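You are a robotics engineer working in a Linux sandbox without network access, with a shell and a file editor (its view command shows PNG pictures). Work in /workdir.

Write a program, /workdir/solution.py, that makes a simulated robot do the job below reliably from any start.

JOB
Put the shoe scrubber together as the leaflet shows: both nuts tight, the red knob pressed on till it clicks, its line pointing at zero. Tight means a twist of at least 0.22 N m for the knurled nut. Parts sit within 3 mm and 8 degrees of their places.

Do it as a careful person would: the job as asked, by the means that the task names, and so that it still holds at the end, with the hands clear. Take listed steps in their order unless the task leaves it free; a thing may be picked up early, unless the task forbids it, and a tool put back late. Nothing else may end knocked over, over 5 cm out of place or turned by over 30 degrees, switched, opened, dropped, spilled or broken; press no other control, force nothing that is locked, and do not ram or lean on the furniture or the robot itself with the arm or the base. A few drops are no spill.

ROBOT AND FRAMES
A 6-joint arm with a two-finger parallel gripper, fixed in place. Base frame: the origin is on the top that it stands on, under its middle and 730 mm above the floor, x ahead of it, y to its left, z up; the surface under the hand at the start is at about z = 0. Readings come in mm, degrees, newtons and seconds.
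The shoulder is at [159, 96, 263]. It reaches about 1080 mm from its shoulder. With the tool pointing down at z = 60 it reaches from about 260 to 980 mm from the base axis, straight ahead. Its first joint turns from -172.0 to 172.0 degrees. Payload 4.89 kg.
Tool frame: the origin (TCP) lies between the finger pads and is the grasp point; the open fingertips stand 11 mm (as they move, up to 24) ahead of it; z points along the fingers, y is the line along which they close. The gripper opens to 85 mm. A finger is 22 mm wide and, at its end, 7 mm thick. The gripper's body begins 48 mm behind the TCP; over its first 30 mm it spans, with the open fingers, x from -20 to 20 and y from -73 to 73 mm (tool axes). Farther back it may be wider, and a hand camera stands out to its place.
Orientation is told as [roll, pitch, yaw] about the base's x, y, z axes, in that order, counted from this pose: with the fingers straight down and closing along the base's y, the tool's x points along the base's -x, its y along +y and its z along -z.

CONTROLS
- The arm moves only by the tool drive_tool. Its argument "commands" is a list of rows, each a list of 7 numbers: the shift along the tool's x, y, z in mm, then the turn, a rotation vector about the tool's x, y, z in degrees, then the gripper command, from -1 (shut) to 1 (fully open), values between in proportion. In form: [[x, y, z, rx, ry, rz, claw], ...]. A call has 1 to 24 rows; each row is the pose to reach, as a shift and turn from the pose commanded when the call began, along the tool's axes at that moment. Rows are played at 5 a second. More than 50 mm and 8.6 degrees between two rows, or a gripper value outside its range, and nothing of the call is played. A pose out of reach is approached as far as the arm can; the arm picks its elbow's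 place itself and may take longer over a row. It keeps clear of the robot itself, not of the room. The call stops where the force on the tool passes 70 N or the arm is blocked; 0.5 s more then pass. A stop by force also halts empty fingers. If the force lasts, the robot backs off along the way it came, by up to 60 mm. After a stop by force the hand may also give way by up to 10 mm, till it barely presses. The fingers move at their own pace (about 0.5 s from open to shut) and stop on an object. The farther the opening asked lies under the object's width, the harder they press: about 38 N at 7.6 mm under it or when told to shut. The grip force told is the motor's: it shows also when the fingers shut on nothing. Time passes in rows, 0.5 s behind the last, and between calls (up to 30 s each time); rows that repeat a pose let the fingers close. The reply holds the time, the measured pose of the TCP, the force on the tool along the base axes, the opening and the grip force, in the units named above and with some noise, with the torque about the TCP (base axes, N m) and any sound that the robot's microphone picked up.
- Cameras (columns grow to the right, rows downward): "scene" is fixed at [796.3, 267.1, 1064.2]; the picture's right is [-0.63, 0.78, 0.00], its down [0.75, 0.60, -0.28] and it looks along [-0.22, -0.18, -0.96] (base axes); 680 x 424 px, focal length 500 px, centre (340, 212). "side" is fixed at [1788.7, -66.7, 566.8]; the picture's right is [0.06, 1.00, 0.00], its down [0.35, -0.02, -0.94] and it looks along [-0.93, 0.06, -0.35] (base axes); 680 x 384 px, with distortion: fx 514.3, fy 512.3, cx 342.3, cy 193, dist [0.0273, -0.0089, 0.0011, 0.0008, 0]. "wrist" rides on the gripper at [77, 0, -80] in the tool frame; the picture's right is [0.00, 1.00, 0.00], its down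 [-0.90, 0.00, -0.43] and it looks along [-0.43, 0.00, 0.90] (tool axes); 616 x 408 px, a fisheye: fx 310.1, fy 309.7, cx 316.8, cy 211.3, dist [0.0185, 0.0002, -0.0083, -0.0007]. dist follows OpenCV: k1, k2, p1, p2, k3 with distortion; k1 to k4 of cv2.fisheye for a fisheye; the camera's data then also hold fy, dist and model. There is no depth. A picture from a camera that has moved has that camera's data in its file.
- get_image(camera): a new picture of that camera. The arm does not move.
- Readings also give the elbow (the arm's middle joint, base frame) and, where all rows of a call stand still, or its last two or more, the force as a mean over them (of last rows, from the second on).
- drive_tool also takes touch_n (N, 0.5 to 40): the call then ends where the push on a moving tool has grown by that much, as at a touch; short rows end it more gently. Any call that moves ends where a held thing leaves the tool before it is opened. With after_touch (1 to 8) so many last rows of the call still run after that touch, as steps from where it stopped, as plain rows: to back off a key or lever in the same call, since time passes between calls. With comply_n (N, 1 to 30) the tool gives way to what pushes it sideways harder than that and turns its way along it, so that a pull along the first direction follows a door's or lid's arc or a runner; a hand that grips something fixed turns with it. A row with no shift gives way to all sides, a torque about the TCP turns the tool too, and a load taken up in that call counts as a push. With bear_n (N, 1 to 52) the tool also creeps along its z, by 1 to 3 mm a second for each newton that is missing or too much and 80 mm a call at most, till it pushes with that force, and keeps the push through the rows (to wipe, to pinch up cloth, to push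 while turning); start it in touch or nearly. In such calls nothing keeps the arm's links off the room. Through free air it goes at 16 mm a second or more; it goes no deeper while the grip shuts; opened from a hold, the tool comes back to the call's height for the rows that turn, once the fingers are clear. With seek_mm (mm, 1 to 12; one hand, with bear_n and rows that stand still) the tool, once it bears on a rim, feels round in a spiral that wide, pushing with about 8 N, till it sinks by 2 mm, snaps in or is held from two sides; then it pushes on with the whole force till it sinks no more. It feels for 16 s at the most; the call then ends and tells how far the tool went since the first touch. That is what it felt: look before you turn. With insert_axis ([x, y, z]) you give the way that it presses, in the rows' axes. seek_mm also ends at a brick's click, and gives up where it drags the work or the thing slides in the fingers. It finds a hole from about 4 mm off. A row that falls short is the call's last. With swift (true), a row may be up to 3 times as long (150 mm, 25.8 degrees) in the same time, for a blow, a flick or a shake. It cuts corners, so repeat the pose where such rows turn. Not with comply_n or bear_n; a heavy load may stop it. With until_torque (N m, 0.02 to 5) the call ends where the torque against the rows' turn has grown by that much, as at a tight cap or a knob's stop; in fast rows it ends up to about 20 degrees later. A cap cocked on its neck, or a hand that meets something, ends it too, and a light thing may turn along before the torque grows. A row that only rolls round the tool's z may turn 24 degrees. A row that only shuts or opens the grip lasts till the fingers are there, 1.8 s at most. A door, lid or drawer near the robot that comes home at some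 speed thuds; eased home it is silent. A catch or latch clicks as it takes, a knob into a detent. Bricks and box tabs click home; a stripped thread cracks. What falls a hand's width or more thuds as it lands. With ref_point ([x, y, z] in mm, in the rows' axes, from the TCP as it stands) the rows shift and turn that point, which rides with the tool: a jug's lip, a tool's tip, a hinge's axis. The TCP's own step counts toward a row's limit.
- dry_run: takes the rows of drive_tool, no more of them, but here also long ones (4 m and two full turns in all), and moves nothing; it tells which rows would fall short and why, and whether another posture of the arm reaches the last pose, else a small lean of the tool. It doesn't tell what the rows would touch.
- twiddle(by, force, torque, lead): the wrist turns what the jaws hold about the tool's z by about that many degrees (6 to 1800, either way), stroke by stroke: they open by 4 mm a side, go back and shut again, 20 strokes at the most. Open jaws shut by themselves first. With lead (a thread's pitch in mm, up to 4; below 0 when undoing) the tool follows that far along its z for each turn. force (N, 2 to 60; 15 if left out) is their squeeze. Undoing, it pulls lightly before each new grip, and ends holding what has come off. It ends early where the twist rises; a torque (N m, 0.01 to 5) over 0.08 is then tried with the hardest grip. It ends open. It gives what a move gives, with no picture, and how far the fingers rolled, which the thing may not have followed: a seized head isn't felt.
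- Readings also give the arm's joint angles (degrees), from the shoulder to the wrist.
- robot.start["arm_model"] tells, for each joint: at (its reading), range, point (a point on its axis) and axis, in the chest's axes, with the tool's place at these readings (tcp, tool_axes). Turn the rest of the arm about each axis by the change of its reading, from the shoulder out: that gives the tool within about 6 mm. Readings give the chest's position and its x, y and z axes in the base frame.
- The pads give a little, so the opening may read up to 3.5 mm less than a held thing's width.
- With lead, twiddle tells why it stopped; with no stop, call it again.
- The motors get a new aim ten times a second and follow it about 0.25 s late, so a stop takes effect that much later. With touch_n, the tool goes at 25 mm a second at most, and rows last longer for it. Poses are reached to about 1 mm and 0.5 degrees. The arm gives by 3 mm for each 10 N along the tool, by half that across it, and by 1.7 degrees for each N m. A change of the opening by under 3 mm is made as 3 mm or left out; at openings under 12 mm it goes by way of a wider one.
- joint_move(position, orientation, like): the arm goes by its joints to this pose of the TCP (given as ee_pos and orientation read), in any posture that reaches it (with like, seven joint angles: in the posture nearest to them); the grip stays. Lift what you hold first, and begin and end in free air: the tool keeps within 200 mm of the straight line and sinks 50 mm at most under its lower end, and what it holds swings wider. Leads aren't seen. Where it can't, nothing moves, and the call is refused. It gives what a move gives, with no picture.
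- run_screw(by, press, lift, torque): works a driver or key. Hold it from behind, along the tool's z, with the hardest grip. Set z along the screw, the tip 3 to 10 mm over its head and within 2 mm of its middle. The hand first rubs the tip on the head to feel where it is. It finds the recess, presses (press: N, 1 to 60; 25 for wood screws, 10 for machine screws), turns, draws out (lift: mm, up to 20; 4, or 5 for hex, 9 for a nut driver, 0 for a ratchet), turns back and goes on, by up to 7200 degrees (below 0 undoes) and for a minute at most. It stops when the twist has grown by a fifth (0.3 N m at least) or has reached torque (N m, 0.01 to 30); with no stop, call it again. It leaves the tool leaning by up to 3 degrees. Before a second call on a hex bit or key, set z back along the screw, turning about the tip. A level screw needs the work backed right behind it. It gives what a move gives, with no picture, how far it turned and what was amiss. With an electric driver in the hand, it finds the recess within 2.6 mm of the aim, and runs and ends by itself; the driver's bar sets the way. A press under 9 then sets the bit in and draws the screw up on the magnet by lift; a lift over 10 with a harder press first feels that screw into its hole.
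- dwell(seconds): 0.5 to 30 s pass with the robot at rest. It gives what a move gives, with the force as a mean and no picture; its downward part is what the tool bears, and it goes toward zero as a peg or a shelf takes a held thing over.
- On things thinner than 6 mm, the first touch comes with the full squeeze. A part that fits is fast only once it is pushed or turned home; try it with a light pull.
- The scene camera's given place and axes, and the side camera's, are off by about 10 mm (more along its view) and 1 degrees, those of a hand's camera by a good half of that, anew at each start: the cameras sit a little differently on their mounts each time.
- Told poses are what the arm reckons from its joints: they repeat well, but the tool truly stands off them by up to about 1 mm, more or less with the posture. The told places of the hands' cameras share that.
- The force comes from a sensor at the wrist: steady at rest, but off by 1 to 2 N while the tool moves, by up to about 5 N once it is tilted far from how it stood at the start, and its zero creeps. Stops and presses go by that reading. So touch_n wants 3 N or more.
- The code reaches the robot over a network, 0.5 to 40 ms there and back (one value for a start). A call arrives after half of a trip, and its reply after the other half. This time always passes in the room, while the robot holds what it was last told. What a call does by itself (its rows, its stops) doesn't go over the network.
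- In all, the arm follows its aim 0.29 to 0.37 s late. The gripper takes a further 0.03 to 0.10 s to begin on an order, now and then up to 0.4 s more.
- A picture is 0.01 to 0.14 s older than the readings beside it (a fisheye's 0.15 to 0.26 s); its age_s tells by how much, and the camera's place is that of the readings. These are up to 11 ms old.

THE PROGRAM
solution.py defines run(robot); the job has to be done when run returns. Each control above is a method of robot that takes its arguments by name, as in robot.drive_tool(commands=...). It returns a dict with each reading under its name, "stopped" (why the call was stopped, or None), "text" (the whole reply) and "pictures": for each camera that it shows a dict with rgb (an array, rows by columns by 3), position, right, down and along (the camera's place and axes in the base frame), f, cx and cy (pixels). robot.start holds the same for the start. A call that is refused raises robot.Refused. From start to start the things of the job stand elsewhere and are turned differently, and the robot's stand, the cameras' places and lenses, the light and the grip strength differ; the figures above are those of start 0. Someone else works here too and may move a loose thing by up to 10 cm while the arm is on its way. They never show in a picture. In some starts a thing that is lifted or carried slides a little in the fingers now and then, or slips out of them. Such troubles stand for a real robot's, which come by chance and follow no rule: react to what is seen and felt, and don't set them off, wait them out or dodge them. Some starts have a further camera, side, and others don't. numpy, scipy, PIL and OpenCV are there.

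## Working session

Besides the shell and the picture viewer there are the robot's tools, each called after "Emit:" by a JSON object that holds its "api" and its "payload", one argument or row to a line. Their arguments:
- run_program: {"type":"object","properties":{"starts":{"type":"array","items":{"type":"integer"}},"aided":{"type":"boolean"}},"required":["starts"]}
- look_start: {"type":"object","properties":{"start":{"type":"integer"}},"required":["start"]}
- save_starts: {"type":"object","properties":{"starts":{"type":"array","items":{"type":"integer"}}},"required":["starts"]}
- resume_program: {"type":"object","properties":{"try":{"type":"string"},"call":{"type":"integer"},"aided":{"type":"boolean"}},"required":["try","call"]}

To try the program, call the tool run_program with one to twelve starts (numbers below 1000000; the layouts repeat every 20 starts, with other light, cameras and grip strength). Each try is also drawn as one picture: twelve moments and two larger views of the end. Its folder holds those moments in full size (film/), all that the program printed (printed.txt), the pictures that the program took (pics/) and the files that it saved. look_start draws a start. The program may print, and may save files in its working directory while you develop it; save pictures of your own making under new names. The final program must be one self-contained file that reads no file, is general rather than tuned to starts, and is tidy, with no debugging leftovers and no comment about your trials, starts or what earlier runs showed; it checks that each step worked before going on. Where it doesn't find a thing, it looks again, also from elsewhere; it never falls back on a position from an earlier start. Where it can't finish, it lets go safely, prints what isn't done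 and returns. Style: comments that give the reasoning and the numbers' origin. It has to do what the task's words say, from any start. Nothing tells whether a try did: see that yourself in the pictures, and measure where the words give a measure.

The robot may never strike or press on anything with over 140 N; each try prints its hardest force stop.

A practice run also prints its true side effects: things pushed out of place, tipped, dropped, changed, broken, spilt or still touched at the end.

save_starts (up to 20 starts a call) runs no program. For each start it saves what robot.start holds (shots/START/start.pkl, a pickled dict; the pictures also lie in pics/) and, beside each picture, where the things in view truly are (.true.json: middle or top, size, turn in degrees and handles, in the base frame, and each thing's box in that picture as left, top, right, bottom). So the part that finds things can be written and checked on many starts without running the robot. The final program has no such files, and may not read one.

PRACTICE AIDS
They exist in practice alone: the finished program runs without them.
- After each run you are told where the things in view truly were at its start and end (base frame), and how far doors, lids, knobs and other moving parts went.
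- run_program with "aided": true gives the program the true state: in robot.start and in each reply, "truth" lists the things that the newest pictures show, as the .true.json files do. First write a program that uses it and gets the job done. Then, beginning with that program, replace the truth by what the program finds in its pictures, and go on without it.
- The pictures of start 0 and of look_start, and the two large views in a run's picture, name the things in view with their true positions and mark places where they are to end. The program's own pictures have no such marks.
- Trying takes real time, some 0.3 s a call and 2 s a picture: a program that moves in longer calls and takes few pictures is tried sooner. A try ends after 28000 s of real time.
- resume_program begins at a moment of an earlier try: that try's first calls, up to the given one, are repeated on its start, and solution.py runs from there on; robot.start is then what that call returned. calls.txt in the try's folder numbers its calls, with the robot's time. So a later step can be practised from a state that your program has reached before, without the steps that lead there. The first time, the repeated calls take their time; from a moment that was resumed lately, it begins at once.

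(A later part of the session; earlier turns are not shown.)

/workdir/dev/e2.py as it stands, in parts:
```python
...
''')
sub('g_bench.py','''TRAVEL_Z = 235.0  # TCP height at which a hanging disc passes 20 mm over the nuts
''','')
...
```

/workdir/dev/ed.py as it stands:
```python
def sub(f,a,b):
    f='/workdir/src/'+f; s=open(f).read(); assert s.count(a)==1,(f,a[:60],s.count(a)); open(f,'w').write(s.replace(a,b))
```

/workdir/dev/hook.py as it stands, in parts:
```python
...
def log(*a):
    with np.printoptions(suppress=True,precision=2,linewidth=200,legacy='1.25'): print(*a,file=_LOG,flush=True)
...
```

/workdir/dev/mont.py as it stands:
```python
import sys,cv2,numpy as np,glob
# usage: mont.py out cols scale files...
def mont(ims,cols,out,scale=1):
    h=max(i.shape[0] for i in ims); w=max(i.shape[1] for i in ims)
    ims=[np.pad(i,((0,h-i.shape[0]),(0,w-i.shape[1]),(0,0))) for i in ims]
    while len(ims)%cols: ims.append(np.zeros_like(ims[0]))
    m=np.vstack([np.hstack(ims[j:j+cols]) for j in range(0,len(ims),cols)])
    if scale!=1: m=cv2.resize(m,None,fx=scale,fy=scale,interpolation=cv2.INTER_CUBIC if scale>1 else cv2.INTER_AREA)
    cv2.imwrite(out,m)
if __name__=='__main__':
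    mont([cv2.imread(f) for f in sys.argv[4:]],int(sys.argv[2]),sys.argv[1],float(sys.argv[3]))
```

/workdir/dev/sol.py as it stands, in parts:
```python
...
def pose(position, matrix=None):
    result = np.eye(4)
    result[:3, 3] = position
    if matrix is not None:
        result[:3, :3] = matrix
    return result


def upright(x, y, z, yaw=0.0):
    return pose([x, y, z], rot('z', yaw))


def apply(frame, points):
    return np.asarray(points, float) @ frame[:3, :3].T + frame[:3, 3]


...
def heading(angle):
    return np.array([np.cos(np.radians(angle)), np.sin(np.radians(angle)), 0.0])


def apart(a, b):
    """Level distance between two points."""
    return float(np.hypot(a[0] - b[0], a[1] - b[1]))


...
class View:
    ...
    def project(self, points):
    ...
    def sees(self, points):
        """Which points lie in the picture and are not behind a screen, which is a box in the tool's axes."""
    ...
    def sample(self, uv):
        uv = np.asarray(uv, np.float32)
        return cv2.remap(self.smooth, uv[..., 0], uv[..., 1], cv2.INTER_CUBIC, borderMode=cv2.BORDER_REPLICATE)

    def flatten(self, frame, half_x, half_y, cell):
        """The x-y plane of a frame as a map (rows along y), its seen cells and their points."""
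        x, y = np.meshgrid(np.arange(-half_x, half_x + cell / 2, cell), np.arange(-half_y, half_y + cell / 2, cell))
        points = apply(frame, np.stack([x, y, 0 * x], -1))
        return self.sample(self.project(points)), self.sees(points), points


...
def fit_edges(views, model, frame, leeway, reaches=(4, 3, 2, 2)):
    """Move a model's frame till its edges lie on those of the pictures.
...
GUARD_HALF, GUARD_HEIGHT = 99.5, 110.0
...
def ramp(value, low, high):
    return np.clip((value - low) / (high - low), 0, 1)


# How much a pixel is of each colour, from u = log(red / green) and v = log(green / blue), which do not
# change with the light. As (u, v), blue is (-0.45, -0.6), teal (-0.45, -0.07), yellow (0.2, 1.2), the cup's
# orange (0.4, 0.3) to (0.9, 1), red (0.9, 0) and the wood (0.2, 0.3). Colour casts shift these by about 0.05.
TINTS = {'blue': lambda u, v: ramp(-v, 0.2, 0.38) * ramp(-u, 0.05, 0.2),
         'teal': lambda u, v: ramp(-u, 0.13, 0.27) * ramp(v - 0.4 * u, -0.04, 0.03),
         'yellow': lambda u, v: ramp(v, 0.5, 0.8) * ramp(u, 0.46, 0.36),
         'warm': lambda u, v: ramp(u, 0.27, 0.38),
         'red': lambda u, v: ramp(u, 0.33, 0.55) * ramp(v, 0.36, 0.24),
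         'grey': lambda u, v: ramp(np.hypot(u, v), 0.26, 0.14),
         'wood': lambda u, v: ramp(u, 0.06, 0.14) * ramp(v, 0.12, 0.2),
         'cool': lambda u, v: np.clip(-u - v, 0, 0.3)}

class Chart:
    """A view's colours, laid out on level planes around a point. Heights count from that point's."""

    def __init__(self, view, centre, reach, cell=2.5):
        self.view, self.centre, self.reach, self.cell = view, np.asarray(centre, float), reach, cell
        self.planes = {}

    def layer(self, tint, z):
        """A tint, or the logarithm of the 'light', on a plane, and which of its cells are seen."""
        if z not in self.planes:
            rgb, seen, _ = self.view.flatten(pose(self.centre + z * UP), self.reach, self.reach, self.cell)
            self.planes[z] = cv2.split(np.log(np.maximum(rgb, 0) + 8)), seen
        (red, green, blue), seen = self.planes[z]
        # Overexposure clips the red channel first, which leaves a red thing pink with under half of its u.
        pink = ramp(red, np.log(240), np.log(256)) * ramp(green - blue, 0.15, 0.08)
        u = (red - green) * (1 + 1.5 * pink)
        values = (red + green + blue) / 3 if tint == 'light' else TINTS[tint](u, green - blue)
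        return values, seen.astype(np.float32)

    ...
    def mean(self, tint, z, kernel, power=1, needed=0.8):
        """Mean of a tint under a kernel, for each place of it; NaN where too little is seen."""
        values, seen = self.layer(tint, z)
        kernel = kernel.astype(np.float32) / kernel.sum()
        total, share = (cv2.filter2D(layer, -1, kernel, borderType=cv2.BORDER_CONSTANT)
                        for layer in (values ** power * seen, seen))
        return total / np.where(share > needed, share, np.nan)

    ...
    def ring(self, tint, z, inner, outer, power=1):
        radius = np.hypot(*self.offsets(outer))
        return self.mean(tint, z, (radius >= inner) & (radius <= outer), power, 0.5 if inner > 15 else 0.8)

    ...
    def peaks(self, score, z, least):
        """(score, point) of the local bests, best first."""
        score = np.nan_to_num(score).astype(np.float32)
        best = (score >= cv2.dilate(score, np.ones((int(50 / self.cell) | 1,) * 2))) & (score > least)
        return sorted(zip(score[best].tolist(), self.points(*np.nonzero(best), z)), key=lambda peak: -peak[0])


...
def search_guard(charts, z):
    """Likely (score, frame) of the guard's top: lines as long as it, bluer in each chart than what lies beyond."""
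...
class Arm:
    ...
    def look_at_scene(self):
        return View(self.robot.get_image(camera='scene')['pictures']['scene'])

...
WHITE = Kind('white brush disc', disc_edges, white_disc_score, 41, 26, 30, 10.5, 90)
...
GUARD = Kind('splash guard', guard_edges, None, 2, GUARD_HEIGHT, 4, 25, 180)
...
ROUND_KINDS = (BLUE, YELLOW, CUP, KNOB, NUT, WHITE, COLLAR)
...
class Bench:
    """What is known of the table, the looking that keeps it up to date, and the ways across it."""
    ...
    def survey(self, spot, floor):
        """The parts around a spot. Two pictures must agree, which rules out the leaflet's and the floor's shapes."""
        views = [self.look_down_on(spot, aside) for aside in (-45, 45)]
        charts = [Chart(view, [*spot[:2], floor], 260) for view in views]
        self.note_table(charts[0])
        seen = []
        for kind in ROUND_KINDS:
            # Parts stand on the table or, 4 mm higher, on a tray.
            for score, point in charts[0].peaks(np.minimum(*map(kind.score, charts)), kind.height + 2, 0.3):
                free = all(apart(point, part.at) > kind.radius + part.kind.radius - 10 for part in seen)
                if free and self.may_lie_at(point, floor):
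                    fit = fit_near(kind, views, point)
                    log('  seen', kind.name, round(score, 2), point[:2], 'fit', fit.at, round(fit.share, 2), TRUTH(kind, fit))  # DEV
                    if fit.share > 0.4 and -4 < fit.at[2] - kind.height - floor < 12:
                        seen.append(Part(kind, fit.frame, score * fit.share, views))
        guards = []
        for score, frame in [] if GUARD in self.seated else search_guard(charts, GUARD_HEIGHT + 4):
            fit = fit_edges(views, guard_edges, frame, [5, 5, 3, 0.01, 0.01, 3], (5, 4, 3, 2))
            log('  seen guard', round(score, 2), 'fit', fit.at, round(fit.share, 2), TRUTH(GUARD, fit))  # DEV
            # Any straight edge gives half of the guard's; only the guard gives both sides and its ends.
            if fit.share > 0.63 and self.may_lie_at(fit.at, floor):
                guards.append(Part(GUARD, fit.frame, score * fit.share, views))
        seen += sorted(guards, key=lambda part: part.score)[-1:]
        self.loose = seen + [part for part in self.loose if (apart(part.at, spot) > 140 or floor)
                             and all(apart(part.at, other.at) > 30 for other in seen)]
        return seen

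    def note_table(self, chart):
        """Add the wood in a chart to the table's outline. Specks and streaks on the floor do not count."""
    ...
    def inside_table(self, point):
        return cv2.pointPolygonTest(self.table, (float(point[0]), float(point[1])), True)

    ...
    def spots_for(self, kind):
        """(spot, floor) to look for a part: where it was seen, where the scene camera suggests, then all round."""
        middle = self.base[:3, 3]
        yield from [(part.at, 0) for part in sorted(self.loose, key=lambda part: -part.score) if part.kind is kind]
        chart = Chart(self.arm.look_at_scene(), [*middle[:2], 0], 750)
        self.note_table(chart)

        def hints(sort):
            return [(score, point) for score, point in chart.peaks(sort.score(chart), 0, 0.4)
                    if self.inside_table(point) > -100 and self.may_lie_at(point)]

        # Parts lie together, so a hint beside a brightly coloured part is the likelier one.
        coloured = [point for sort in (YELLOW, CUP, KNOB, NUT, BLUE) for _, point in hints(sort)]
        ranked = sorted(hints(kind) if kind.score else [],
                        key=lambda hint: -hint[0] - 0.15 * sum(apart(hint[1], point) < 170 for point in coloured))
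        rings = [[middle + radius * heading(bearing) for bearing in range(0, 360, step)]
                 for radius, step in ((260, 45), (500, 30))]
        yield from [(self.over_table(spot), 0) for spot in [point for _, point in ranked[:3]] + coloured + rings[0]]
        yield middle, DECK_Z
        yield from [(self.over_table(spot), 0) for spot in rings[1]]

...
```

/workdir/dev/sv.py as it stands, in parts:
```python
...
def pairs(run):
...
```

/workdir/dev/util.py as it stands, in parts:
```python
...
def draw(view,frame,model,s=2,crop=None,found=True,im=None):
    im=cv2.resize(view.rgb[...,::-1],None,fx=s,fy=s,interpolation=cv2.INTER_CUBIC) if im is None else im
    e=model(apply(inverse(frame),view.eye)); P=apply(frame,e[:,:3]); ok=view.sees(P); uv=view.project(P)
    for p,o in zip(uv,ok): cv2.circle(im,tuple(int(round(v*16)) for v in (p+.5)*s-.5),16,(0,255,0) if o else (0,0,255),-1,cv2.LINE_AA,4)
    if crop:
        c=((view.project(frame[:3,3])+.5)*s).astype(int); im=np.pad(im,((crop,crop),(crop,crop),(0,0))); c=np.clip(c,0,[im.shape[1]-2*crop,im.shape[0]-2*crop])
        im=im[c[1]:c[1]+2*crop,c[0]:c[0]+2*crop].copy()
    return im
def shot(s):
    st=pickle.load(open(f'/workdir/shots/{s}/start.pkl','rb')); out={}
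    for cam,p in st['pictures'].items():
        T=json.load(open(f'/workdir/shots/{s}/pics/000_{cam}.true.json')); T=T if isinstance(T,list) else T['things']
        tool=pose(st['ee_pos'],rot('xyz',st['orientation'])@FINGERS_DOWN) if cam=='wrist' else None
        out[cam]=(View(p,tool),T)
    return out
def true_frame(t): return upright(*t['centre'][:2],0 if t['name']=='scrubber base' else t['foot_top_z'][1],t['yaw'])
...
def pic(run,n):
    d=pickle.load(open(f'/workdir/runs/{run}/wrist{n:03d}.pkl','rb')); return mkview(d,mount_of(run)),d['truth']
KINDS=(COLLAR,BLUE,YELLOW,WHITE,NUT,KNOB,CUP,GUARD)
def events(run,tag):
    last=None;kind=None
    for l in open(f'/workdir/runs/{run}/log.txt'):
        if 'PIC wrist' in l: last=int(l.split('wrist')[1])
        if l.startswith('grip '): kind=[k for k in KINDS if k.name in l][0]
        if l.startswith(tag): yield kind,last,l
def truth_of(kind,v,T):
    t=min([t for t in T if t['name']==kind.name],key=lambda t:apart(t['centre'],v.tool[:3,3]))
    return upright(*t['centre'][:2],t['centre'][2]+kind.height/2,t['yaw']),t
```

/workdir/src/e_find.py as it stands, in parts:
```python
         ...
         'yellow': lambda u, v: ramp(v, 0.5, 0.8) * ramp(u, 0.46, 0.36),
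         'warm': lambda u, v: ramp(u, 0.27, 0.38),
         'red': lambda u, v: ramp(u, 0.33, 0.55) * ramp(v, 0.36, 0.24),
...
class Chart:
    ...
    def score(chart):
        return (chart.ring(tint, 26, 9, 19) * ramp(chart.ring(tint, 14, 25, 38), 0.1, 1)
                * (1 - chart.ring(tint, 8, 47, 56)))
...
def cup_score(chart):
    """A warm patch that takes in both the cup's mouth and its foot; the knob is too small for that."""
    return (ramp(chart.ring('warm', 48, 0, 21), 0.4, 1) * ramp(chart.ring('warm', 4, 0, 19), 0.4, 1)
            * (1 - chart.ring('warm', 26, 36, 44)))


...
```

```bash
cd /workdir/dev; cat > tb.py <<'E'
from util import *
import os,sol
S=sorted(map(int,os.listdir('/workdir/shots')))
cands={'old':lambda u, v: ramp(u, 0.06, 0.14) * ramp(v, 0.12, 0.2),
 'a':lambda u, v: ramp(u, 0.06, 0.14) * ramp(v, 0.04, 0.12),
 'b':lambda u, v: ramp(u+v, 0.18, 0.28) * ramp(v, 0.04, 0.1)* ramp(u, 0.02, 0.08),
 'c':lambda u, v: ramp(u+0.5*v, 0.13, 0.21) * ramp(v, 0.04, 0.1),
}
res={k:[] for k in cands}; med=[]
for s in S:
    v,T=shot(s)['scene']
    b=[t for t in T if t['name']=='scrubber base']
    if not b: continue
    b=b[0]; ch=Chart(v,[*b['centre'][:2],0],750)
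    l=np.log(v.smooth+8); U,V=l[...,0]-l[...,1],l[...,1]-l[...,2]
    med.append((s,*np.percentile(U,[20,50,90]),*np.percentile(V,[20,50,90])))
    for k,f in cands.items():
        sol.TINTS['wood']=f
        B=Bench(None); B.base=true_frame(b); B.note_table(ch)
        d=min(B.inside_table(t['centre']) for t in T if t['name'] in [k.name for k in KINDS])
        res[k].append((s,cv2.contourArea(B.table)/1e6,d))
for k,r in res.items():
    r=np.array(r); print(k,'area',np.percentile(r[:,1],[0,2,10,50,90,98,100]),'min inside',np.percentile(r[:,2],[0,2,10,50]),'small',r[np.argsort(r[:,1])[:5],0],'big',r[np.argsort(-r[:,1])[:8],0])
med=np.array(med); print(np.percentile(med[:,1:],[0,5,50,95,100],axis=0))
E
time python3 tb.py
```

```text
old area [0.44 0.72 0.89 1.08 1.17 1.37 1.71] min inside [-323.36 -179.73   19.37  144.07] small [305. 208. 309. 289. 179.] big [211. 296. 280. 290. 292.   9. 220. 238.]
a area [0.45 0.82 0.96 1.12 1.37 1.65 1.79] min inside [-323.36  -27.49   91.3   163.57] small [305. 208.  10. 309. 314.] big [280. 211. 296. 220. 241.   9. 292. 290.]
b area [0.49 0.84 0.97 1.14 1.38 1.63 1.79] min inside [-323.36  -15.52   92.32  163.75] small [305. 208. 309. 314.  10.] big [280. 211. 296. 220.   9. 250. 290. 292.]
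c area [0.49 0.82 0.97 1.13 1.37 1.63 1.79] min inside [-323.36  -15.69   91.25  163.66] small [305. 208.  10. 309. 314.] big [280. 211. 296. 220.   9. 292. 250. 263.]
[[-0.08 -0.03  0.11 -0.08  0.    0.19]
 [-0.03  0.02  0.17 -0.05  0.05  0.23]
 [ 0.01  0.08  0.21 -0.    0.11  0.27]
 [ 0.05  0.19  0.26  0.05  0.2   0.31]
 [ 0.14  0.22  0.32  0.11  0.24  0.35]]
real	0m19.445s
user	0m19.236s
sys	0m1.035s
```

```bash
cd /workdir/dev; cat > tb.py <<'E'
from util import *
import os,sol
S=sorted(map(int,os.listdir('/workdir/shots')))
W={'old':lambda u, v: ramp(u, 0.06, 0.14) * ramp(v, 0.12, 0.2),
 'a':lambda u, v: ramp(u, 0.06, 0.14) * ramp(v, 0.04, 0.12),
 'd':lambda u, v: ramp(u, 0.08, 0.16) * ramp(v, 0.08, 0.16),
 'b':lambda u, v: ramp(u+v, 0.2, 0.3) * ramp(v, 0.04, 0.1)}
C={'mid':lambda U,V:(np.percentile(U,[20,90]).mean()-.11,np.percentile(V,[20,90]).mean()-.135),
   'p90':lambda U,V:(np.percentile(U,90)-.21,np.percentile(V,90)-.27)}
res={(k,c):[] for k in W for c in C}
for s in S:
    v,T=shot(s)['scene']
    b=[t for t in T if t['name']=='scrubber base']
    if not b: continue
    b=b[0]; ch=Chart(v,[*b['centre'][:2],0],750)
    l=np.log(v.smooth+8); U,V=l[...,0]-l[...,1],l[...,1]-l[...,2]
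    for (k,c) in res:
        cu,cv=C[c](U,V)
        sol.TINTS['wood']=lambda u,v:W[k](u-cu,v-cv)
        B=Bench(None); B.base=true_frame(b); B.note_table(ch)
        d=min(B.inside_table(t['centre']) for t in T if t['name'] in [k.name for k in KINDS])
        res[k,c].append((s,cv2.contourArea(B.table)/1e6,d))
for k,r in res.items():
    r=np.array(r); print(k,'area',np.percentile(r[:,1],[0,2,10,50,90,98,100]),'min inside',np.percentile(r[:,2],[0,2,10,50]),'small',r[np.argsort(r[:,2])[:5],0],'big',r[np.argsort(-r[:,1])[:5],0])
ims=[]
for s in (305,208,211,296): ims.append(shot(s)['scene'][0].rgb[...,::-1])
cv2.imwrite('/workdir/tmp/a.png',np.vstack([np.hstack(ims[:2]),np.hstack(ims[2:])]))
E
time python3 tb.py
```

```text
('old', 'mid') area [0.49 0.83 0.94 1.08 1.16 1.2  1.37] min inside [-122.36  -14.76   91.94  156.31] small [305.  10.  29. 314. 309.] big [276. 290. 292. 255. 232.]
('old', 'p90') area [0.52 0.82 0.94 1.08 1.17 1.29 1.38] min inside [-111.96   -0.63   92.38  156.47] small [ 10. 305. 314. 271. 309.] big [290. 276. 179. 235. 227.]
('a', 'mid') area [0.52 0.84 0.95 1.1  1.18 1.31 1.39] min inside [-120.73   20.18   92.49  159.9 ] small [305.  10. 314. 309. 249.] big [290. 276. 269. 280.  33.]
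('a', 'p90') area [0.73 0.84 0.95 1.11 1.21 1.41 1.64] min inside [-108.6    19.82   92.49  159.9 ] small [ 10. 305. 314. 309. 249.] big [179. 280. 276.   8. 235.]
('d', 'mid') area [0.45 0.83 0.94 1.08 1.15 1.18 1.2 ] min inside [-171.13   17.62   92.49  155.28] small [305.  10. 314. 309. 249.] big [  8. 200. 232. 364. 320.]
('d', 'p90') area [0.53 0.82 0.94 1.08 1.15 1.18 1.2 ] min inside [-109.78   16.35   92.49  155.28] small [ 10. 305. 314. 309. 249.] big [  8. 200. 232. 364. 328.]
('b', 'mid') area [0.6  0.84 0.95 1.12 1.29 1.4  1.52] min inside [-108.78   18.98   92.49  160.78] small [ 10. 305. 314. 309. 249.] big [280. 276. 290. 208. 250.]
('b', 'p90') area [0.77 0.85 0.95 1.12 1.32 1.48 1.7 ] min inside [-108.78   18.07   92.49  162.46] small [ 10. 314. 305. 309. 249.] big [179. 208. 280. 250. 290.]
real	0m32.666s
user	0m32.344s
sys	0m1.280s
```

View /workdir/tmp/a.png

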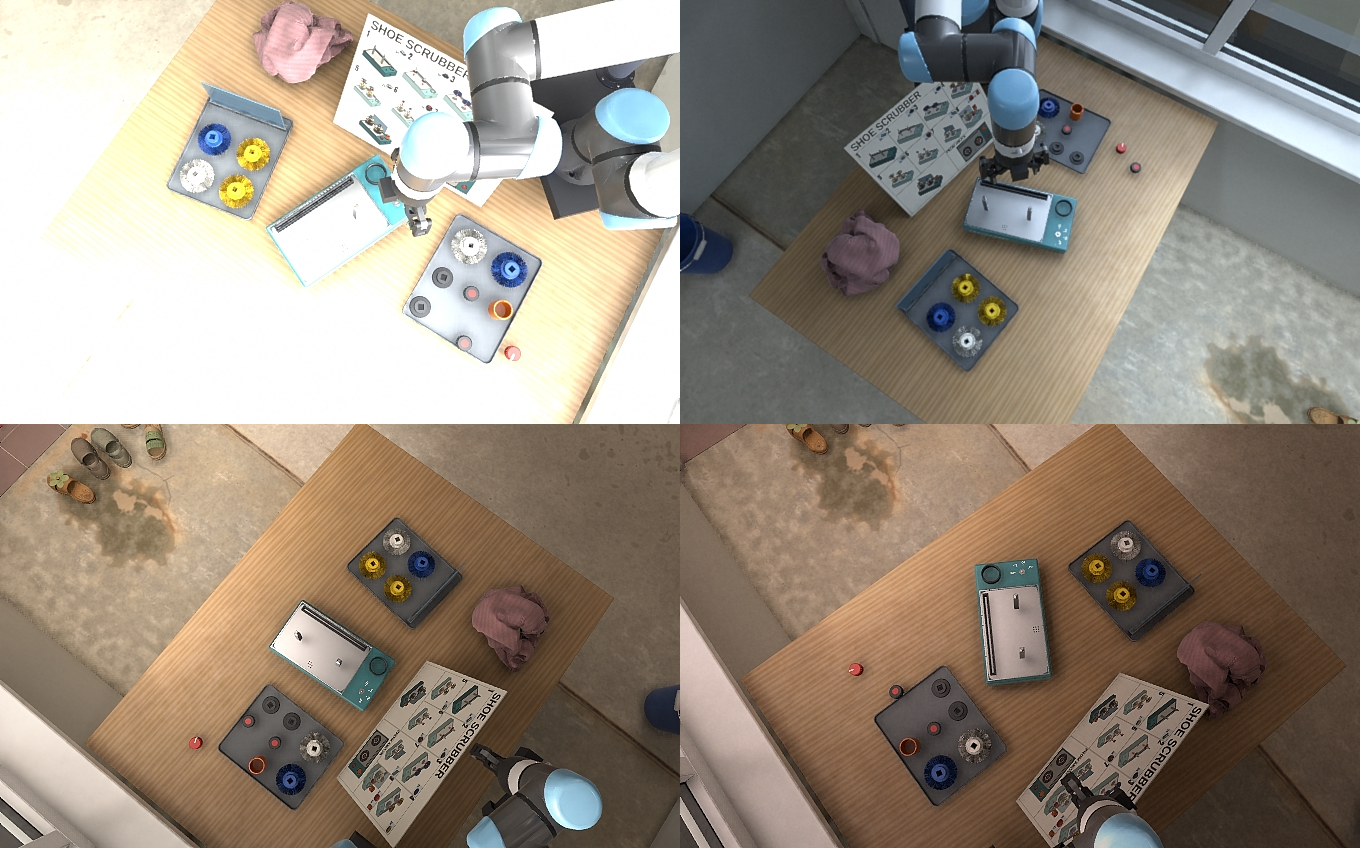

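```bash
cd /workdir; cp -r src tmp/src_ctx9a; cd dev; cat ed.py; python3 - <<'E'
from ed import sub
sub('e_find.py','''# How much a pixel is of each colour, from u = log(red / green) and v = log(green / blue), which do not
# change with the light. As (u, v), blue is (-0.45, -0.6), teal (-0.45, -0.07), yellow (0.2, 1.2), the cup's
# orange (0.4, 0.3) to (0.9, 1), red (0.9, 0) and the wood (0.2, 0.3). Colour casts shift these by about 0.05.
''','''# How much a pixel is of each colour, from u = log(red / green) and v = log(green / blue), which do not
# change with the brightness. As (u, v), blue is (-0.45, -0.6), teal (-0.45, -0.07), yellow (0.2, 1.2),
# the cup's orange (0.4, 0.3) to (0.9, 1) and red (0.9, 0).
WOOD, PADS = (0.21, 0.27), (0.06, 0.05)
''')
sub('e_find.py',"""'wood': lambda u, v: ramp(u, 0.06, 0.14) * ramp(v, 0.12, 0.2),""","""'wood': lambda u, v: ramp(u, 0.08, 0.16) * ramp(v, 0.08, 0.16),""")
sub('e_find.py','''class Chart:
    """A view's colours, laid out on level planes around a point. Heights count from that point's."""

    def __init__(self, view, centre, reach, cell=2.5):
        self.view, self.centre, self.reach, self.cell = view, np.asarray(centre, float), reach, cell
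        self.planes = {}
''','''def colour_cast(view):
    """The shift in (u, v) that camera and light add, up to 0.2. It shows on the open pads, or else on the wood."""
    if view.tool is None:
        rgb, share, known = view.smooth.reshape(-1, 3), 90, WOOD
    else:
        faces = list(product(np.linspace(-8, 8, 5), (-42.5, 42.5), np.linspace(-22, 7, 12)))
        rgb, share, known = view.sample(view.project(apply(view.tool, faces))[None])[0], 50, PADS
    return np.percentile(-np.diff(np.log(np.maximum(rgb, 0) + 8)), share, axis=0) - known


class Chart:
    """A view's colours, laid out on level planes around a point. Heights count from that point's."""

    def __init__(self, view, centre, reach, cell=2.5, cast=(0.0, 0.0)):
        self.view, self.centre, self.reach, self.cell = view, np.asarray(centre, float), reach, cell
        self.cast, self.planes = cast, {}
''')
sub('e_find.py','''        pink = ramp(red, np.log(240), np.log(256)) * ramp(green - blue, 0.15, 0.08)
        u = (red - green) * (1 + 1.5 * pink)
        values = (red + green + blue) / 3 if tint == 'light' else TINTS[tint](u, green - blue)
''','''        u, v = red - green - self.cast[0], green - blue - self.cast[1]
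        pink = ramp(red, np.log(240), np.log(256)) * ramp(v, 0.15, 0.08)
        values = (red + green + blue) / 3 if tint == 'light' else TINTS[tint](u * (1 + 1.5 * pink), v)
''')
sub('g_bench.py',"charts = [Chart(view, [*spot[:2], floor], 260) for view in views]","charts = [Chart(view, [*spot[:2], floor], 260, cast=colour_cast(view)) for view in views]")
sub('g_bench.py',"chart = Chart(self.arm.look_at_scene(), [*middle[:2], 0], 750)","scene = self.arm.look_at_scene()\n        chart = Chart(scene, [*middle[:2], 0], 750, cast=colour_cast(scene))")
E
./build.sh; cat > sv2.py <<'E'
# replay survey pairs with and without cast: colour scores of true parts near the spot, and false peaks
from util import *
from sv import pairs
import sol,collections,os
runs=sorted(os.path.basename(d) for p in sys.argv[2:] for d in glob.glob('/workdir/runs/'+p))
for val in map(float,sys.argv[1].split(',')):
    T=collections.defaultdict(list); F=collections.Counter(); casts=[]
    for run in runs:
        pp=pairs(run)
        for a,b,spot in pp[::max(len(pp)//6,1)]:
            (v,t),(w,_)=pic(run,a),pic(run,b)
            if not t or v.screens[1][1][1]>-30: continue
            ch=[Chart(x,[*spot[:2],0],260,cast=val*colour_cast(x)) for x in (v,w)]; casts.append(colour_cast(v))
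            for kind in ROUND_KINDS:
                pk=ch[0].peaks(np.minimum(*map(kind.score,ch)),kind.height+2,0.05)
                true=[x['centre'] for x in t if x['name']==kind.name]
                F[kind.name]+=sum(s>.3 and all(apart(p,c)>15 for c in true) for s,p in pk)
                for c in true:
                    if c[2]<40 and apart(c,spot)<120 and all(x.sees(np.array(c,float)+kind.radius*np.array([heading(a) for a in range(0,360,45)])).all() for x in (v,w)):
                        T[kind.name].append((max([s for s,p in pk if apart(p,c)<10],default=0),run[4:],a))
            g=[x for x in t if x['name']=='splash guard' and x['centre'][2]<70 and apart(x['centre'],spot)<120]
            if g:
                ls=search_guard(ch,GUARD_HEIGHT+4); T['guard'].append((max([s for s,f in ls if apart(f[:3,3],g[0]['centre'])<15],default=0),run[4:],a))
    print('CAST',val,np.percentile(casts,[0,10,50,90,100],axis=0).T)
    for k in sorted(T): print('  ',k,len(T[k]),np.percentile([x[0] for x in T[k]],[0,5,25,50]),'false',F[k],[(round(x[0],2),*x[1:]) for x in sorted(T[k])[:3]])
E
(time python3 sv2.py 0 '037*' '040*' '029*' > ../tmp/o0.txt) 2>&1 | grep real & python3 sv2.py 1 '037*' '040*' '029*' > ../tmp/o1.txt; wait; cat ../tmp/o0.txt ../tmp/o1.txt
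```

```text
def sub(f,a,b):
    f='/workdir/src/'+f; s=open(f).read(); assert s.count(a)==1,(f,a[:60],s.count(a)); open(f,'w').write(s.replace(a,b))
real	3m28.950s
CAST 0.0 [[-0.23 -0.06 -0.01  0.04  0.06]
 [-0.15 -0.06 -0.01  0.03  0.08]]
   blue brush disc 27 [0.98 0.98 0.99 1.  ] false 6 [(0.98, 'start307', 29), (0.98, 'start182', 29), (0.99, 'start315', 39)]
   guard 38 [0.71 0.77 0.85 0.91] false 0 [(0.71, 'start179', 132), (0.74, 'start328', 30), (0.77, 'start175', 39)]
   knurled nut 105 [0.49 0.59 0.68 0.73] false 49 [(0.49, 'start313', 11), (0.5, 'start229', 27), (0.56, 'start175', 85)]
   seal collar 55 [0.15 0.22 0.85 0.93] false 186 [(0.15, 'start313', 17), (0.19, 'start313', 11), (0.22, 'start313', 17)]
   soap cup 55 [0.07 0.5  0.81 0.9 ] false 0 [(0.07, 'start313', 17), (0.46, 'start175', 85), (0.48, 'start178', 29)]
   speed knob 22 [0.77 0.93 0.99 1.  ] false 7 [(0.77, 'start313', 17), (0.93, 'start307', 117), (0.95, 'start328', 117)]
   white brush disc 69 [0.63 0.82 0.98 0.99] false 2 [(0.63, 'start313', 11), (0.77, 'start179', 64), (0.79, 'start179', 23)]
   yellow brush disc 57 [0.42 0.88 0.99 0.99] false 1 [(0.42, 'start175', 39), (0.81, 'start312', 65), (0.87, 'start182', 49)]
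CAST 1.0 [[-0.23 -0.06 -0.01  0.04  0.06]
 [-0.15 -0.06 -0.01  0.03  0.08]]
   blue brush disc 27 [0.91 0.94 0.99 1.  ] false 6 [(0.91, 'start313', 17), (0.94, 'start182', 29), (0.95, 'start307', 29)]
   guard 38 [0.72 0.78 0.85 0.92] false 0 [(0.72, 'start179', 132), (0.75, 'start328', 30), (0.79, 'start264', 39)]
   knurled nut 105 [0.49 0.62 0.69 0.74] false 56 [(0.49, 'start229', 27), (0.56, 'start251', 11), (0.56, 'start211', 11)]
   seal collar 55 [0.73 0.76 0.91 0.93] false 194 [(0.73, 'start307', 11), (0.73, 'start183', 11), (0.76, 'start213', 11)]
   soap cup 55 [0.42 0.52 0.78 0.93] false 0 [(0.42, 'start228', 84), (0.46, 'start228', 121), (0.48, 'start251', 121)]
   speed knob 22 [0.94 0.96 1.   1.  ] false 4 [(0.94, 'start328', 117), (0.96, 'start307', 117), (0.98, 'start313', 17)]
   white brush disc 69 [0.77 0.87 0.98 0.99] false 2 [(0.77, 'start179', 64), (0.79, 'start179', 23), (0.82, 'start179', 11)]
   yellow brush disc 57 [0.55 0.91 0.99 0.99] false 1 [(0.55, 'start175', 39), (0.87, 'start312', 65), (0.87, 'start182', 49)]
```

```bash
cd /workdir/dev; cat > cupx.py <<'E'
from util import *
from sv import pairs
ims=[]
for run,a in (('037_start228',84),('037_start228',121),('037_start251',121),('029_start175',85),('029_start178',29),('040_start313',17)):
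    for n in (a,a+1):
        v,T=pic(run,n); c=np.array([t for t in T if t['name']=='soap cup'][0]['centre'],float)
        ch=Chart(v,[*c[:2],0],100,cast=colour_cast(v)); m=40
        print(run,n,c,colour_cast(v),np.array([ch.ring('warm',48,0,21)[m,m],ch.ring('warm',4,0,19)[m,m],ch.ring('warm',26,36,44)[m,m]]),apart(c,v.eye).__round__())
        rgb,seen,_=v.flatten(pose([*c[:2],26]),60,60,.75); w=Chart(v,[*c[:2],0],60,.75,cast=colour_cast(v)).layer('warm',26)[0]
        ims.append(np.vstack([np.clip(rgb[...,::-1],0,255),np.dstack([w*255]*3)]).astype(np.uint8))
cv2.imwrite('/workdir/tmp/a.png',np.hstack(ims))
E
python3 cupx.py
```

```text
037_start228 84 [369. 300.  27.] [ 0.02 -0.  ] [ 0.79  0.77 -0.  ] 115
037_start228 85 [369. 300.  27.] [0.03 0.02] [ 0.82  0.84 -0.  ] 85
037_start228 121 [369. 300.  27.] [0.03 0.04] [ 0.81  0.81 -0.  ] 67
037_start228 122 [369. 300.  27.] [0.05 0.06] [ 0.88  0.94 -0.  ] 76
037_start251 121 [117. 433.  27.] [0.04 0.03] [ 0.8  0.8 -0. ] 78
037_start251 122 [117. 433.  27.] [0.05 0.02] [0.95 1.   0.  ] 83
029_start175 85 [ 267. -883.   27.] [-0.13 -0.12] [0.99 1.   0.  ] 152
029_start175 86 [ 267. -883.   27.] [-0.12 -0.12] [0.98 1.   0.  ] 159
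029_start178 29 [ 317. -333.   27.] [-0.01  0.02] [0.96 1.   0.  ] 97
029_start178 30 [ 317. -333.   27.] [-0.01  0.  ] [0.82 0.87 0.  ] 131
040_start313 17 [ 294. -871.   27.] [-0.23 -0.15] [1. 1. 0.] 135
040_start313 18 [ 294. -871.   27.] [-0.22 -0.14] [0.99 1.   0.  ] 156
```

View /workdir/tmp/a.png

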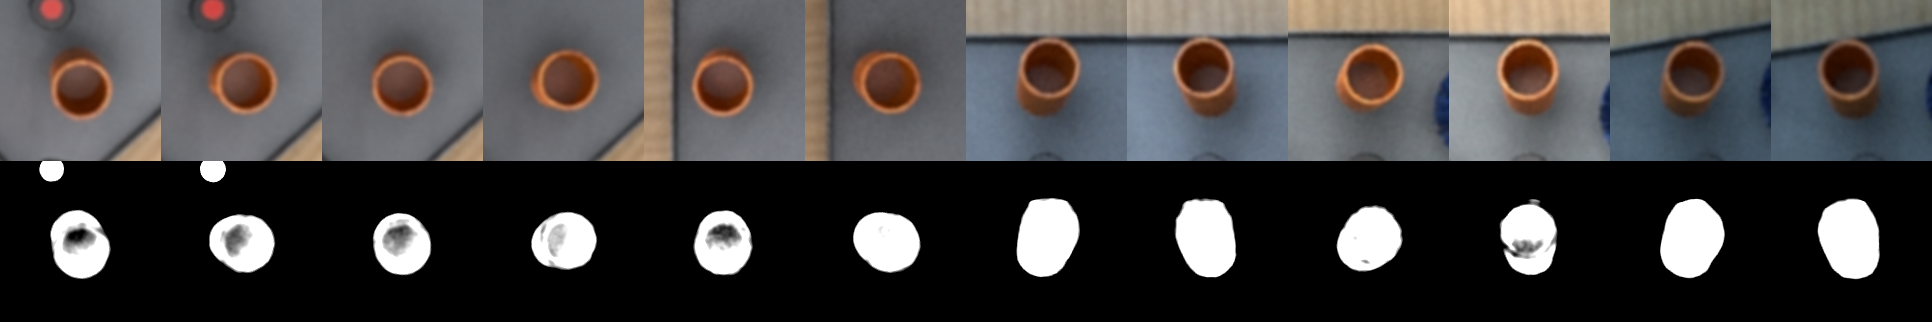

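```bash
cd /workdir/dev; python3 - <<'E'
from ed import sub
sub('e_find.py',"ramp(u, 0.27, 0.38)","ramp(u, 0.25, 0.34)")
sub('e_find.py',"""ramp(chart.ring('warm', 48, 0, 21), 0.4, 1) * ramp(chart.ring('warm', 4, 0, 19), 0.4, 1)""","""ramp(chart.ring('warm', 48, 0, 21), 0.4, 0.95) * ramp(chart.ring('warm', 4, 0, 19), 0.4, 0.95)""")
E
./build.sh; sed -e 's/for kind in ROUND_KINDS/for kind in (CUP,)/; s/if g:/if 0:/; s#pp\[::max(len(pp)//6,1)\]#pp#' sv2.py > sv3.py; python3 sv3.py 1 '037*' '040*' '029*' '024*' '020*' &
cat > sh.py <<'E'
# scene hints over all saved starts
from util import *
import os,collections
S=sorted(map(int,os.listdir('/workdir/shots')))
for val in (0,1):
  hit=collections.Counter(); n=collections.Counter(); F=collections.Counter()
  for s in S[::2]:
    v,T=shot(s)['scene']
    b=[t for t in T if t['name']=='scrubber base']
    if not b: continue
    b=b[0]; ch=Chart(v,[*b['centre'][:2],0],750,cast=val*colour_cast(v))
    for k in ROUND_KINDS:
        pk=ch.peaks(k.score(ch),0,0.4); true=[t['centre'] for t in T if t['name']==k.name]
        n[k.name]+=len(true); hit[k.name]+=sum(any(apart(p,c)<35 for s,p in pk) for c in true); F[k.name]+=sum(all(apart(p,c)>35 for c in true) for s,p in pk)
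  print(val,{k:(hit[k],n[k],F[k]) for k in n})
E
python3 sh.py; wait
```

```text
0 {'blue brush disc': (169, 180, 21), 'yellow brush disc': (170, 180, 6), 'soap cup': (85, 90, 34), 'speed knob': (87, 90, 7), 'knurled nut': (174, 180, 37), 'white brush disc': (167, 180, 200), 'seal collar': (174, 180, 1718)}
1 {'blue brush disc': (169, 180, 21), 'yellow brush disc': (170, 180, 6), 'soap cup': (86, 90, 26), 'speed knob': (87, 90, 5), 'knurled nut': (174, 180, 37), 'white brush disc': (166, 180, 203), 'seal collar': (174, 180, 1739)}Traceback (most recent call last):
  File "/workdir/dev/sv3.py", line 11, in <module>
    (v,t),(w,_)=pic(run,a),pic(run,b)
                ~~~^^^^^^^
  File "/workdir/dev/util.py", line 29, in pic
    d=pickle.load(open(f'/workdir/runs/{run}/wrist{n:03d}.pkl','rb')); return mkview(d,mount_of(run)),d['truth']
                                                                                       ~~~~~~~~^^^^^
  File "/workdir/dev/util.py", line 27, in mount_of
    return m
           ^
UnboundLocalError: cannot access local variable 'm' where it is not associated with a value
```

```bash
cd /workdir/dev; grep -n "grip \|measure\|TROUBLE\|seen white\|PIC" ../runs/040_start314/log.txt | awk '/grip white/{f=1} f' | head -60 | cut -c1-200
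```

```text
366:grip white brush disc 1 285 0 10
369:  #223 PIC wrist071
370:measure [ 367.19 -773.93   28.03] 21.0 0.77 tilted 1.5 0.74 newest 0.74 ERR [-1.8  0.1 -2. ] yaw 0 tilt 0
372:grip white brush disc 1 285 0 10
374:  #226 PIC wrist072
375:measure [ 368.26 -773.11   31.65] 21.0 0.93 tilted 0.6 0.91 newest 0.95 ERR [-0.7  0.9  1.6] yaw 0 tilt 0
379:  #230 PIC wrist073
382:  #232 PIC wrist074
385:  #234 PIC wrist075
389:  #236 PIC wrist076
405:  #247 PIC wrist077
409:  #249 PIC wrist078
411:  #251 PIC wrist079
412:  seen white brush disc 0.96 [ 184.77 -152.69] fit [ 185.   -150.79   30.38] 0.85 ERR [-3.  -0.8  0.4] yaw 2 tilt 0
418:grip white brush disc 74 330 -24 10
421:  #256 PIC wrist080
422:measure [ 185.15 -150.88   30.49] -20.0 0.66 tilted 3.1 0.63 newest 0.26 ERR [-2.9 -0.9  0.5] yaw 1 tilt 0
423:TROUBLE the white brush disc is not where it was
426:  #259 PIC wrist081
428:  #261 PIC wrist082
429:  seen white brush disc 0.94 [ 185.   -153.29] fit [ 185.05 -150.71   30.38] 0.87 ERR [-3.  -0.7  0.4] yaw -0 tilt 0
437:grip white brush disc 74 330 -24 10
440:  #266 PIC wrist083
441:measure [ 185.15 -150.74   30.65] -20.5 0.66 tilted 1.4 0.64 newest 0.25 ERR [-2.9 -0.7  0.6] yaw 0 tilt 0
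442:TROUBLE the white brush disc is not where it was
445:  #269 PIC wrist084
447:  #271 PIC wrist085
448:  seen white brush disc 0.9 [ 185.05 -153.21] fit [ 184.85 -150.99   29.88] 0.89 ERR [-3.1 -1.  -0.1] yaw 0 tilt 0
452:  #272 PIC scene086
455:  #275 PIC wrist087
457:  #277 PIC wrist088
467:  #279 PIC wrist089
469:  #281 PIC wrist090
476:  #283 PIC wrist091
478:  #285 PIC wrist092
482:  #287 PIC wrist093
484:  #289 PIC wrist094
486:  #291 PIC wrist095
488:  #293 PIC wrist096
492:  #295 PIC wrist097
494:  #297 PIC wrist098
495:  seen white brush disc 0.96 [ 184.21 -152.58] fit [ 184.52 -150.42   28.77] 0.86 ERR [-3.5 -0.4 -1.2] yaw 1 tilt 0
499:  #299 PIC wrist099
501:  #301 PIC wrist100
502:  seen white brush disc 0.99 [ 185.36 -151.24] fit [ 184.72 -150.68   31.75] 0.86 ERR [-3.3 -0.7  1.7] yaw -0 tilt 0
504:  #303 PIC wrist101
506:  #305 PIC wrist102
508:  #307 PIC wrist103
510:  #309 PIC wrist104
517:  #311 PIC wrist105
519:  #313 PIC wrist106
527:  #315 PIC wrist107
529:  #317 PIC wrist108
534:  #319 PIC wrist109
536:  #321 PIC wrist110
539:  #323 PIC wrist111
541:  #325 PIC wrist112
543:  #327 PIC wrist113
545:  #329 PIC wrist114
547:  #331 PIC wrist115
```

```bash
cd /workdir/dev; python3 sv3.py 1 '037*' '040*' '029*' > ../tmp/o1.txt & grep "^mount" ../runs/040_start314/log.txt; sed -n 410,423p ../runs/040_start314/log.txt | cut -c1-220; cat > w8.py <<'E'
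from util import *
run='040_start314'
V=[pic(run,n) for n in (78,79,80)]
ims=[];row=[]
F=upright(185.15,-150.88,30.49,-20)
for v,T in V:
    ims.append(v.rgb[...,::-1]); 
    tf,t=truth_of(WHITE,v,T); print(tf[:3,3],v.eye)
    row.append(np.hstack([draw(v,F,disc_edges,5,154),draw(v,tf,disc_edges,5,154)]))
cv2.imwrite('/workdir/tmp/a.png',np.vstack([np.hstack(ims),np.hstack(row)]))
E
python3 w8.py; wait; cat ../tmp/o1.txt
```

```text
mount [-0.17  1.11 12.85 -0.31  0.44 -0.29] 1366 base [ 228.33 -494.16    0.79] -171.89283172064614 0.8073170731707318
  #250 drive 10  t 407.1 [324.2, -256.6, 330.6] [-0.2, 24.1, -77.5] F [0.6, 0.84, 1.12] Tz -0.02 w 85.2 0.0 j -68.1 -5.1 8.6  
  #251 PIC wrist079
  seen white brush disc 0.96 [ 184.77 -152.69] fit [ 185.   -150.79   30.38] 0.85 ERR [-3.  -0.8  0.4] yaw 2 tilt 0
  seen guard 0.9 fit [ 380.25 -199.88  113.55] 0.68 ERR [-2.7  0.1 -0.4] yaw 0 tilt 0
  seen guard 0.47 fit [ -76.46 -231.38  113.75] 0.06 ERR [-4.595e+02 -3.140e+01 -2.000e-01] yaw -5 tilt 0
  seen guard 0.47 fit [ -84.09 -119.28  116.07] 0.2 ERR [-467.1   80.7    2.1] yaw 9 tilt 0
  #252 dry would fall short: row 10, 11, 12, 13, 14 (row 10: the arm would meet the robot's body; short by 11.0 mm and 0.0 degrees; no clear posture reaches the 
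  #253 dry every row is in reach
grip white brush disc 74 330 -24 10
  #254 dry every row is in reach
  #255 drive 16  t 412.7 [272.0, -142.8, 145.5] [0.2, 24.0, -30.2] F [-0.75, 0.64, 0.04] Tz -0.01 w 85.2 0.1 j -55.3 -5.0 -23.1  
  #256 PIC wrist080
measure [ 185.15 -150.88   30.49] -20.0 0.66 tilted 3.1 0.63 newest 0.26 ERR [-2.9 -0.9  0.5] yaw 1 tilt 0
TROUBLE the white brush disc is not where it was
[ 188. -150.   30.] [ 231.51 -273.53  420.49]
[ 188. -150.   30.] [ 316.1  -221.53  421.78]
[ 188. -150.   30.] [ 240.26 -124.83  236.48]
CAST 1.0 [[-0.23 -0.06  0.01  0.05  0.07]
 [-0.16 -0.07 -0.01  0.03  0.09]]
   soap cup 108 [0.73 0.95 1.   1.  ] false 16 [(0.73, 'start178', 93), (0.85, 'start228', 84), (0.91, 'start251', 121)]
```

View /workdir/tmp/a.png

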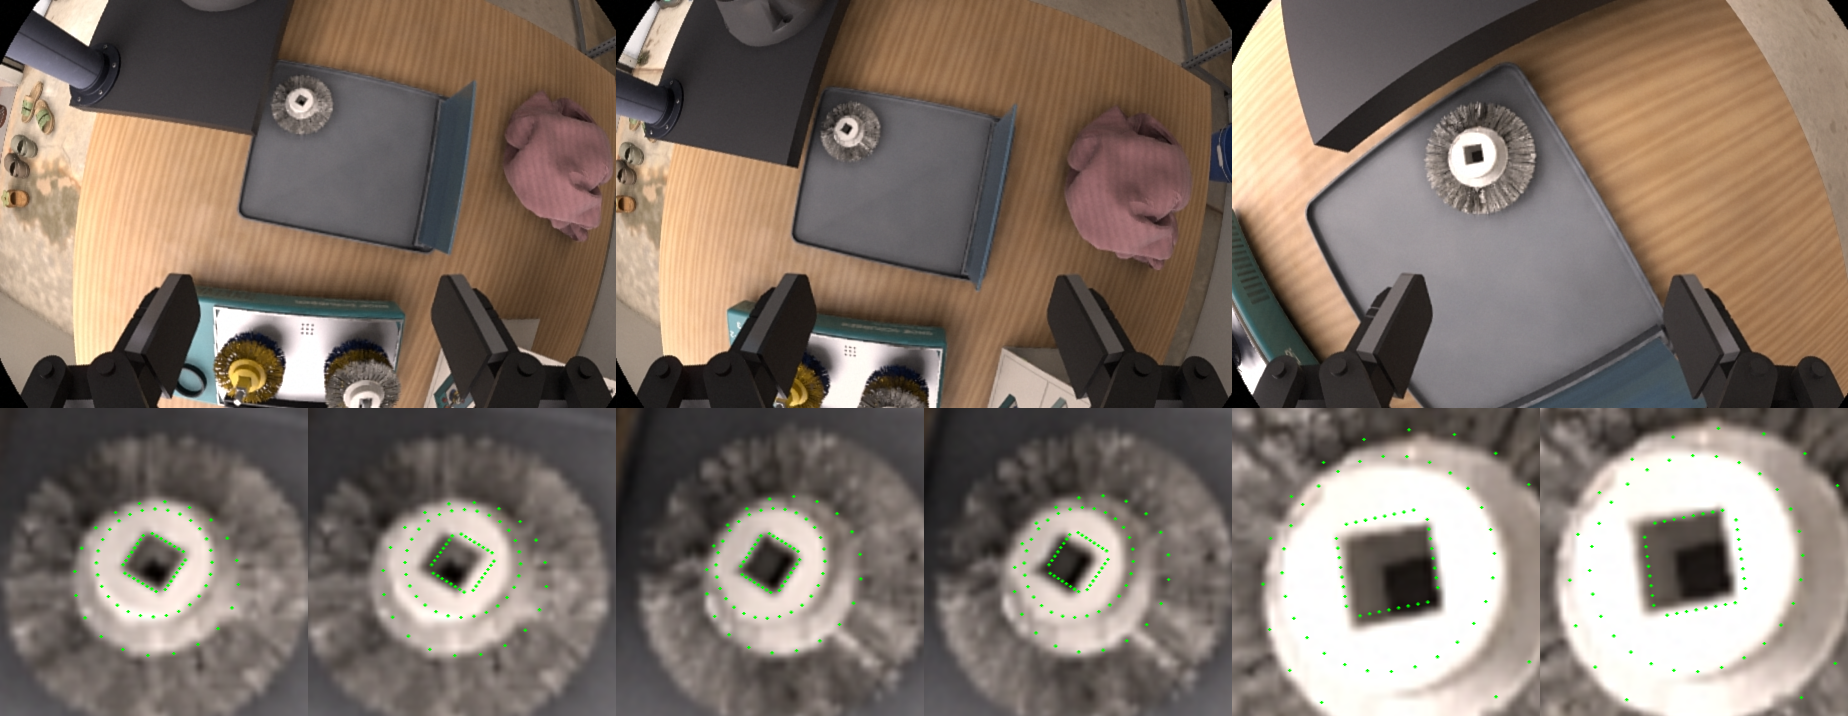

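```bash
cd /workdir/dev; cat replay.py; cat > nw.py <<'E'
from util import *
import os,re,collections
rng=np.random.default_rng(0)
runs=sorted(os.path.basename(d) for p in sys.argv[1:] for d in glob.glob('/workdir/runs/'+p))
V={'old':([.3,.3,.3,.01,.01,.01],(2,2)),'a':([2,2,.3,.01,.01,.01],(4,3,2)),'b':([1.5,1.5,.3,.01,.01,.01],(3,3,2))}
R=collections.defaultdict(list)
for run in runs:
    for kind,n,l in list(events(run,'measure'))[::2 if '314' not in run else 1]:
        at=np.array(l[l.index('[')+1:l.index(']')].split(),float); yaw=float(l[l.index(']')+1:].split()[0])
        if 'ERR' not in l: continue
        err=np.array(l[l.index('ERR [')+5:l.rindex(']')].split(),float)
        if np.abs(err).max()>5: continue
        v,T=pic(run,n); F=upright(*at,yaw)
        off=heading(rng.uniform(0,360))*rng.uniform(8,40); G=upright(*(at+off),yaw)
        for k,(lw,re_) in V.items():
            f=fit_edges([v],kind.edges,F,lw,re_); g=fit_edges([v],kind.edges,G,lw,re_)
            R[k].append((f.share,apart(f.at,at),g.share*(apart(g.at,at)>4),kind is GUARD,run,n))
for k,r in R.items():
    a=np.array([x[:4] for x in r],float); ng=a[:,3]==0
    print(k,len(a),'true',np.percentile(a[:,0],[0,2,5,25,50]),'shift',np.percentile(a[:,1],[50,95,100]),'false',np.percentile(a[ng,2],[50,90,99,100]),(a[ng,2]>.4).sum(),'guard',np.percentile(a[~ng,2],[50,90,100]),sorted(r)[:2])
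E
python3 nw.py '040*' '037*' '029*'
```

```text
# replay measure/gripped/held fits of saved runs with different settings
from util import *
import sol,re,collections,os
sol.log=lambda *a:None; sol.TRUTH=lambda *a:''
def takes(run):
    last=None; kind=None; cur=None; out=[]
    for l in open(f'/workdir/runs/{run}/log.txt'):
        if 'PIC wrist' in l: last=int(l.split('wrist')[1])
        if l.startswith('grip '): kind=[k for k in KINDS if k.name in l][0]
        if l.startswith('measure'):
            if cur is None or cur['g'] is not None or cur['kind'] is not kind or len(cur['m'])==2: cur=dict(kind=kind,m=[],g=None,h=[]); out.append(cur)
            cur['m'].append(last)
        if l.startswith('TROUBLE'): cur=None
        if cur and l.startswith('gripped') and cur['g'] is None: cur['g']=last
        if cur and l.startswith('held') and len(cur['h'])<3: cur['h'].append(last)
    return [t for t in out if len(t['m'])==2]
def one(run,t,rng):
    kind=t['kind']; vs=[pic(run,n) for n in t['m']]; F,tt=truth_of(kind,*vs[1])
    if tt['tilt']>3: return None
    part=Part(kind,F@upright(*rng.normal(0,1,3)))
    fit=fit_part(kind,[v for v,_ in vs],part.frame,[3,3,3,.01,.01]); part.frame=fit.frame
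    r=dict(ms=fit.share,mxy=apart(fit.at,F[:3,3]),mz=fit.at[2]-F[2,3])
    if t['g'] is not None and len(t['h'])==3:
        try:
            L=Load(part,pic(run,t['g'])[0])
            for n in t['h']: v,T=pic(run,n); L.follow(v)
            F,_=truth_of(kind,v,T); at=(v.tool@L.held)[:3,3]
            r.update(hxy=apart(at,F[:3,3]),hz=at[2]-F[2,3])
        except Trouble: r.update(hxy=9,hz=9)
    return r
if __name__=='__main__':
    runs=sorted(os.path.basename(d) for p in sys.argv[2:] for d in glob.glob('/workdir/runs/'+p) if os.path.exists(d+'/log.txt'))
    for spill in map(float,sys.argv[1].split(',')):
        sol.SPILL=spill; res=collections.defaultdict(list); rng=np.random.default_rng(0)
        for run in runs:
            for t in takes(run):
                if t['kind'] is GUARD: continue
                r=one(run,t,rng)
                if r: res[t['kind'].name].append(r)
        print('spill',spill)
        for k,rs in res.items():
            g=lambda key:np.array([r[key] for r in rs if key in r] or [np.nan])
            print(' %-18s n %d share min %.2f med %.2f | m xy rms %.2f max %.2f z mean %.2f sd %.2f | held xy rms %.2f max %.2f z mean %.2f sd %.2f'%(k,len(rs),g('ms').min(),np.median(g('ms')),np.sqrt((g('mxy')**2).mean()),g('mxy').max(),g('mz').mean(),g('mz').std(),np.sqrt((g('hxy')**2).mean()),g('hxy').max(),g('hz').mean(),g('hz').std()))
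old 376 true [0.19 0.35 0.65 0.75 0.82] shift [0.09 0.23 0.61] false [0.13 0.25 0.32 0.4 ] 1 guard [0.02 0.12 0.58] [(0.1875, 0.12339035832532515, 0.1875, False, '040_start314', 41), (0.2, 0.022535270890044076, 0.1375, False, '040_start314', 343)]
a 376 true [0.37 0.65 0.68 0.77 0.83] shift [0.16 0.54 2.65] false [0.17 0.28 0.35 0.48] 1 guard [0.05 0.28 0.58] [(0.37037037037037035, 0.07635258599663965, 0.3333333333333333, True, '040_start307', 107), (0.6103896103896104, 0.4192574167768963, 0.23684210526315788, False, '040_start328', 69)]
b 376 true [0.26 0.65 0.68 0.76 0.83] shift [0.16 0.5  2.36] false [0.16 0.28 0.35 0.48] 1 guard [0.04 0.25 0.58] [(0.2625, 0.6002920174085367, 0.2625, False, '040_start314', 135), (0.35, 0.4386938130366656, 0.2875, False, '040_start314', 239)]
```

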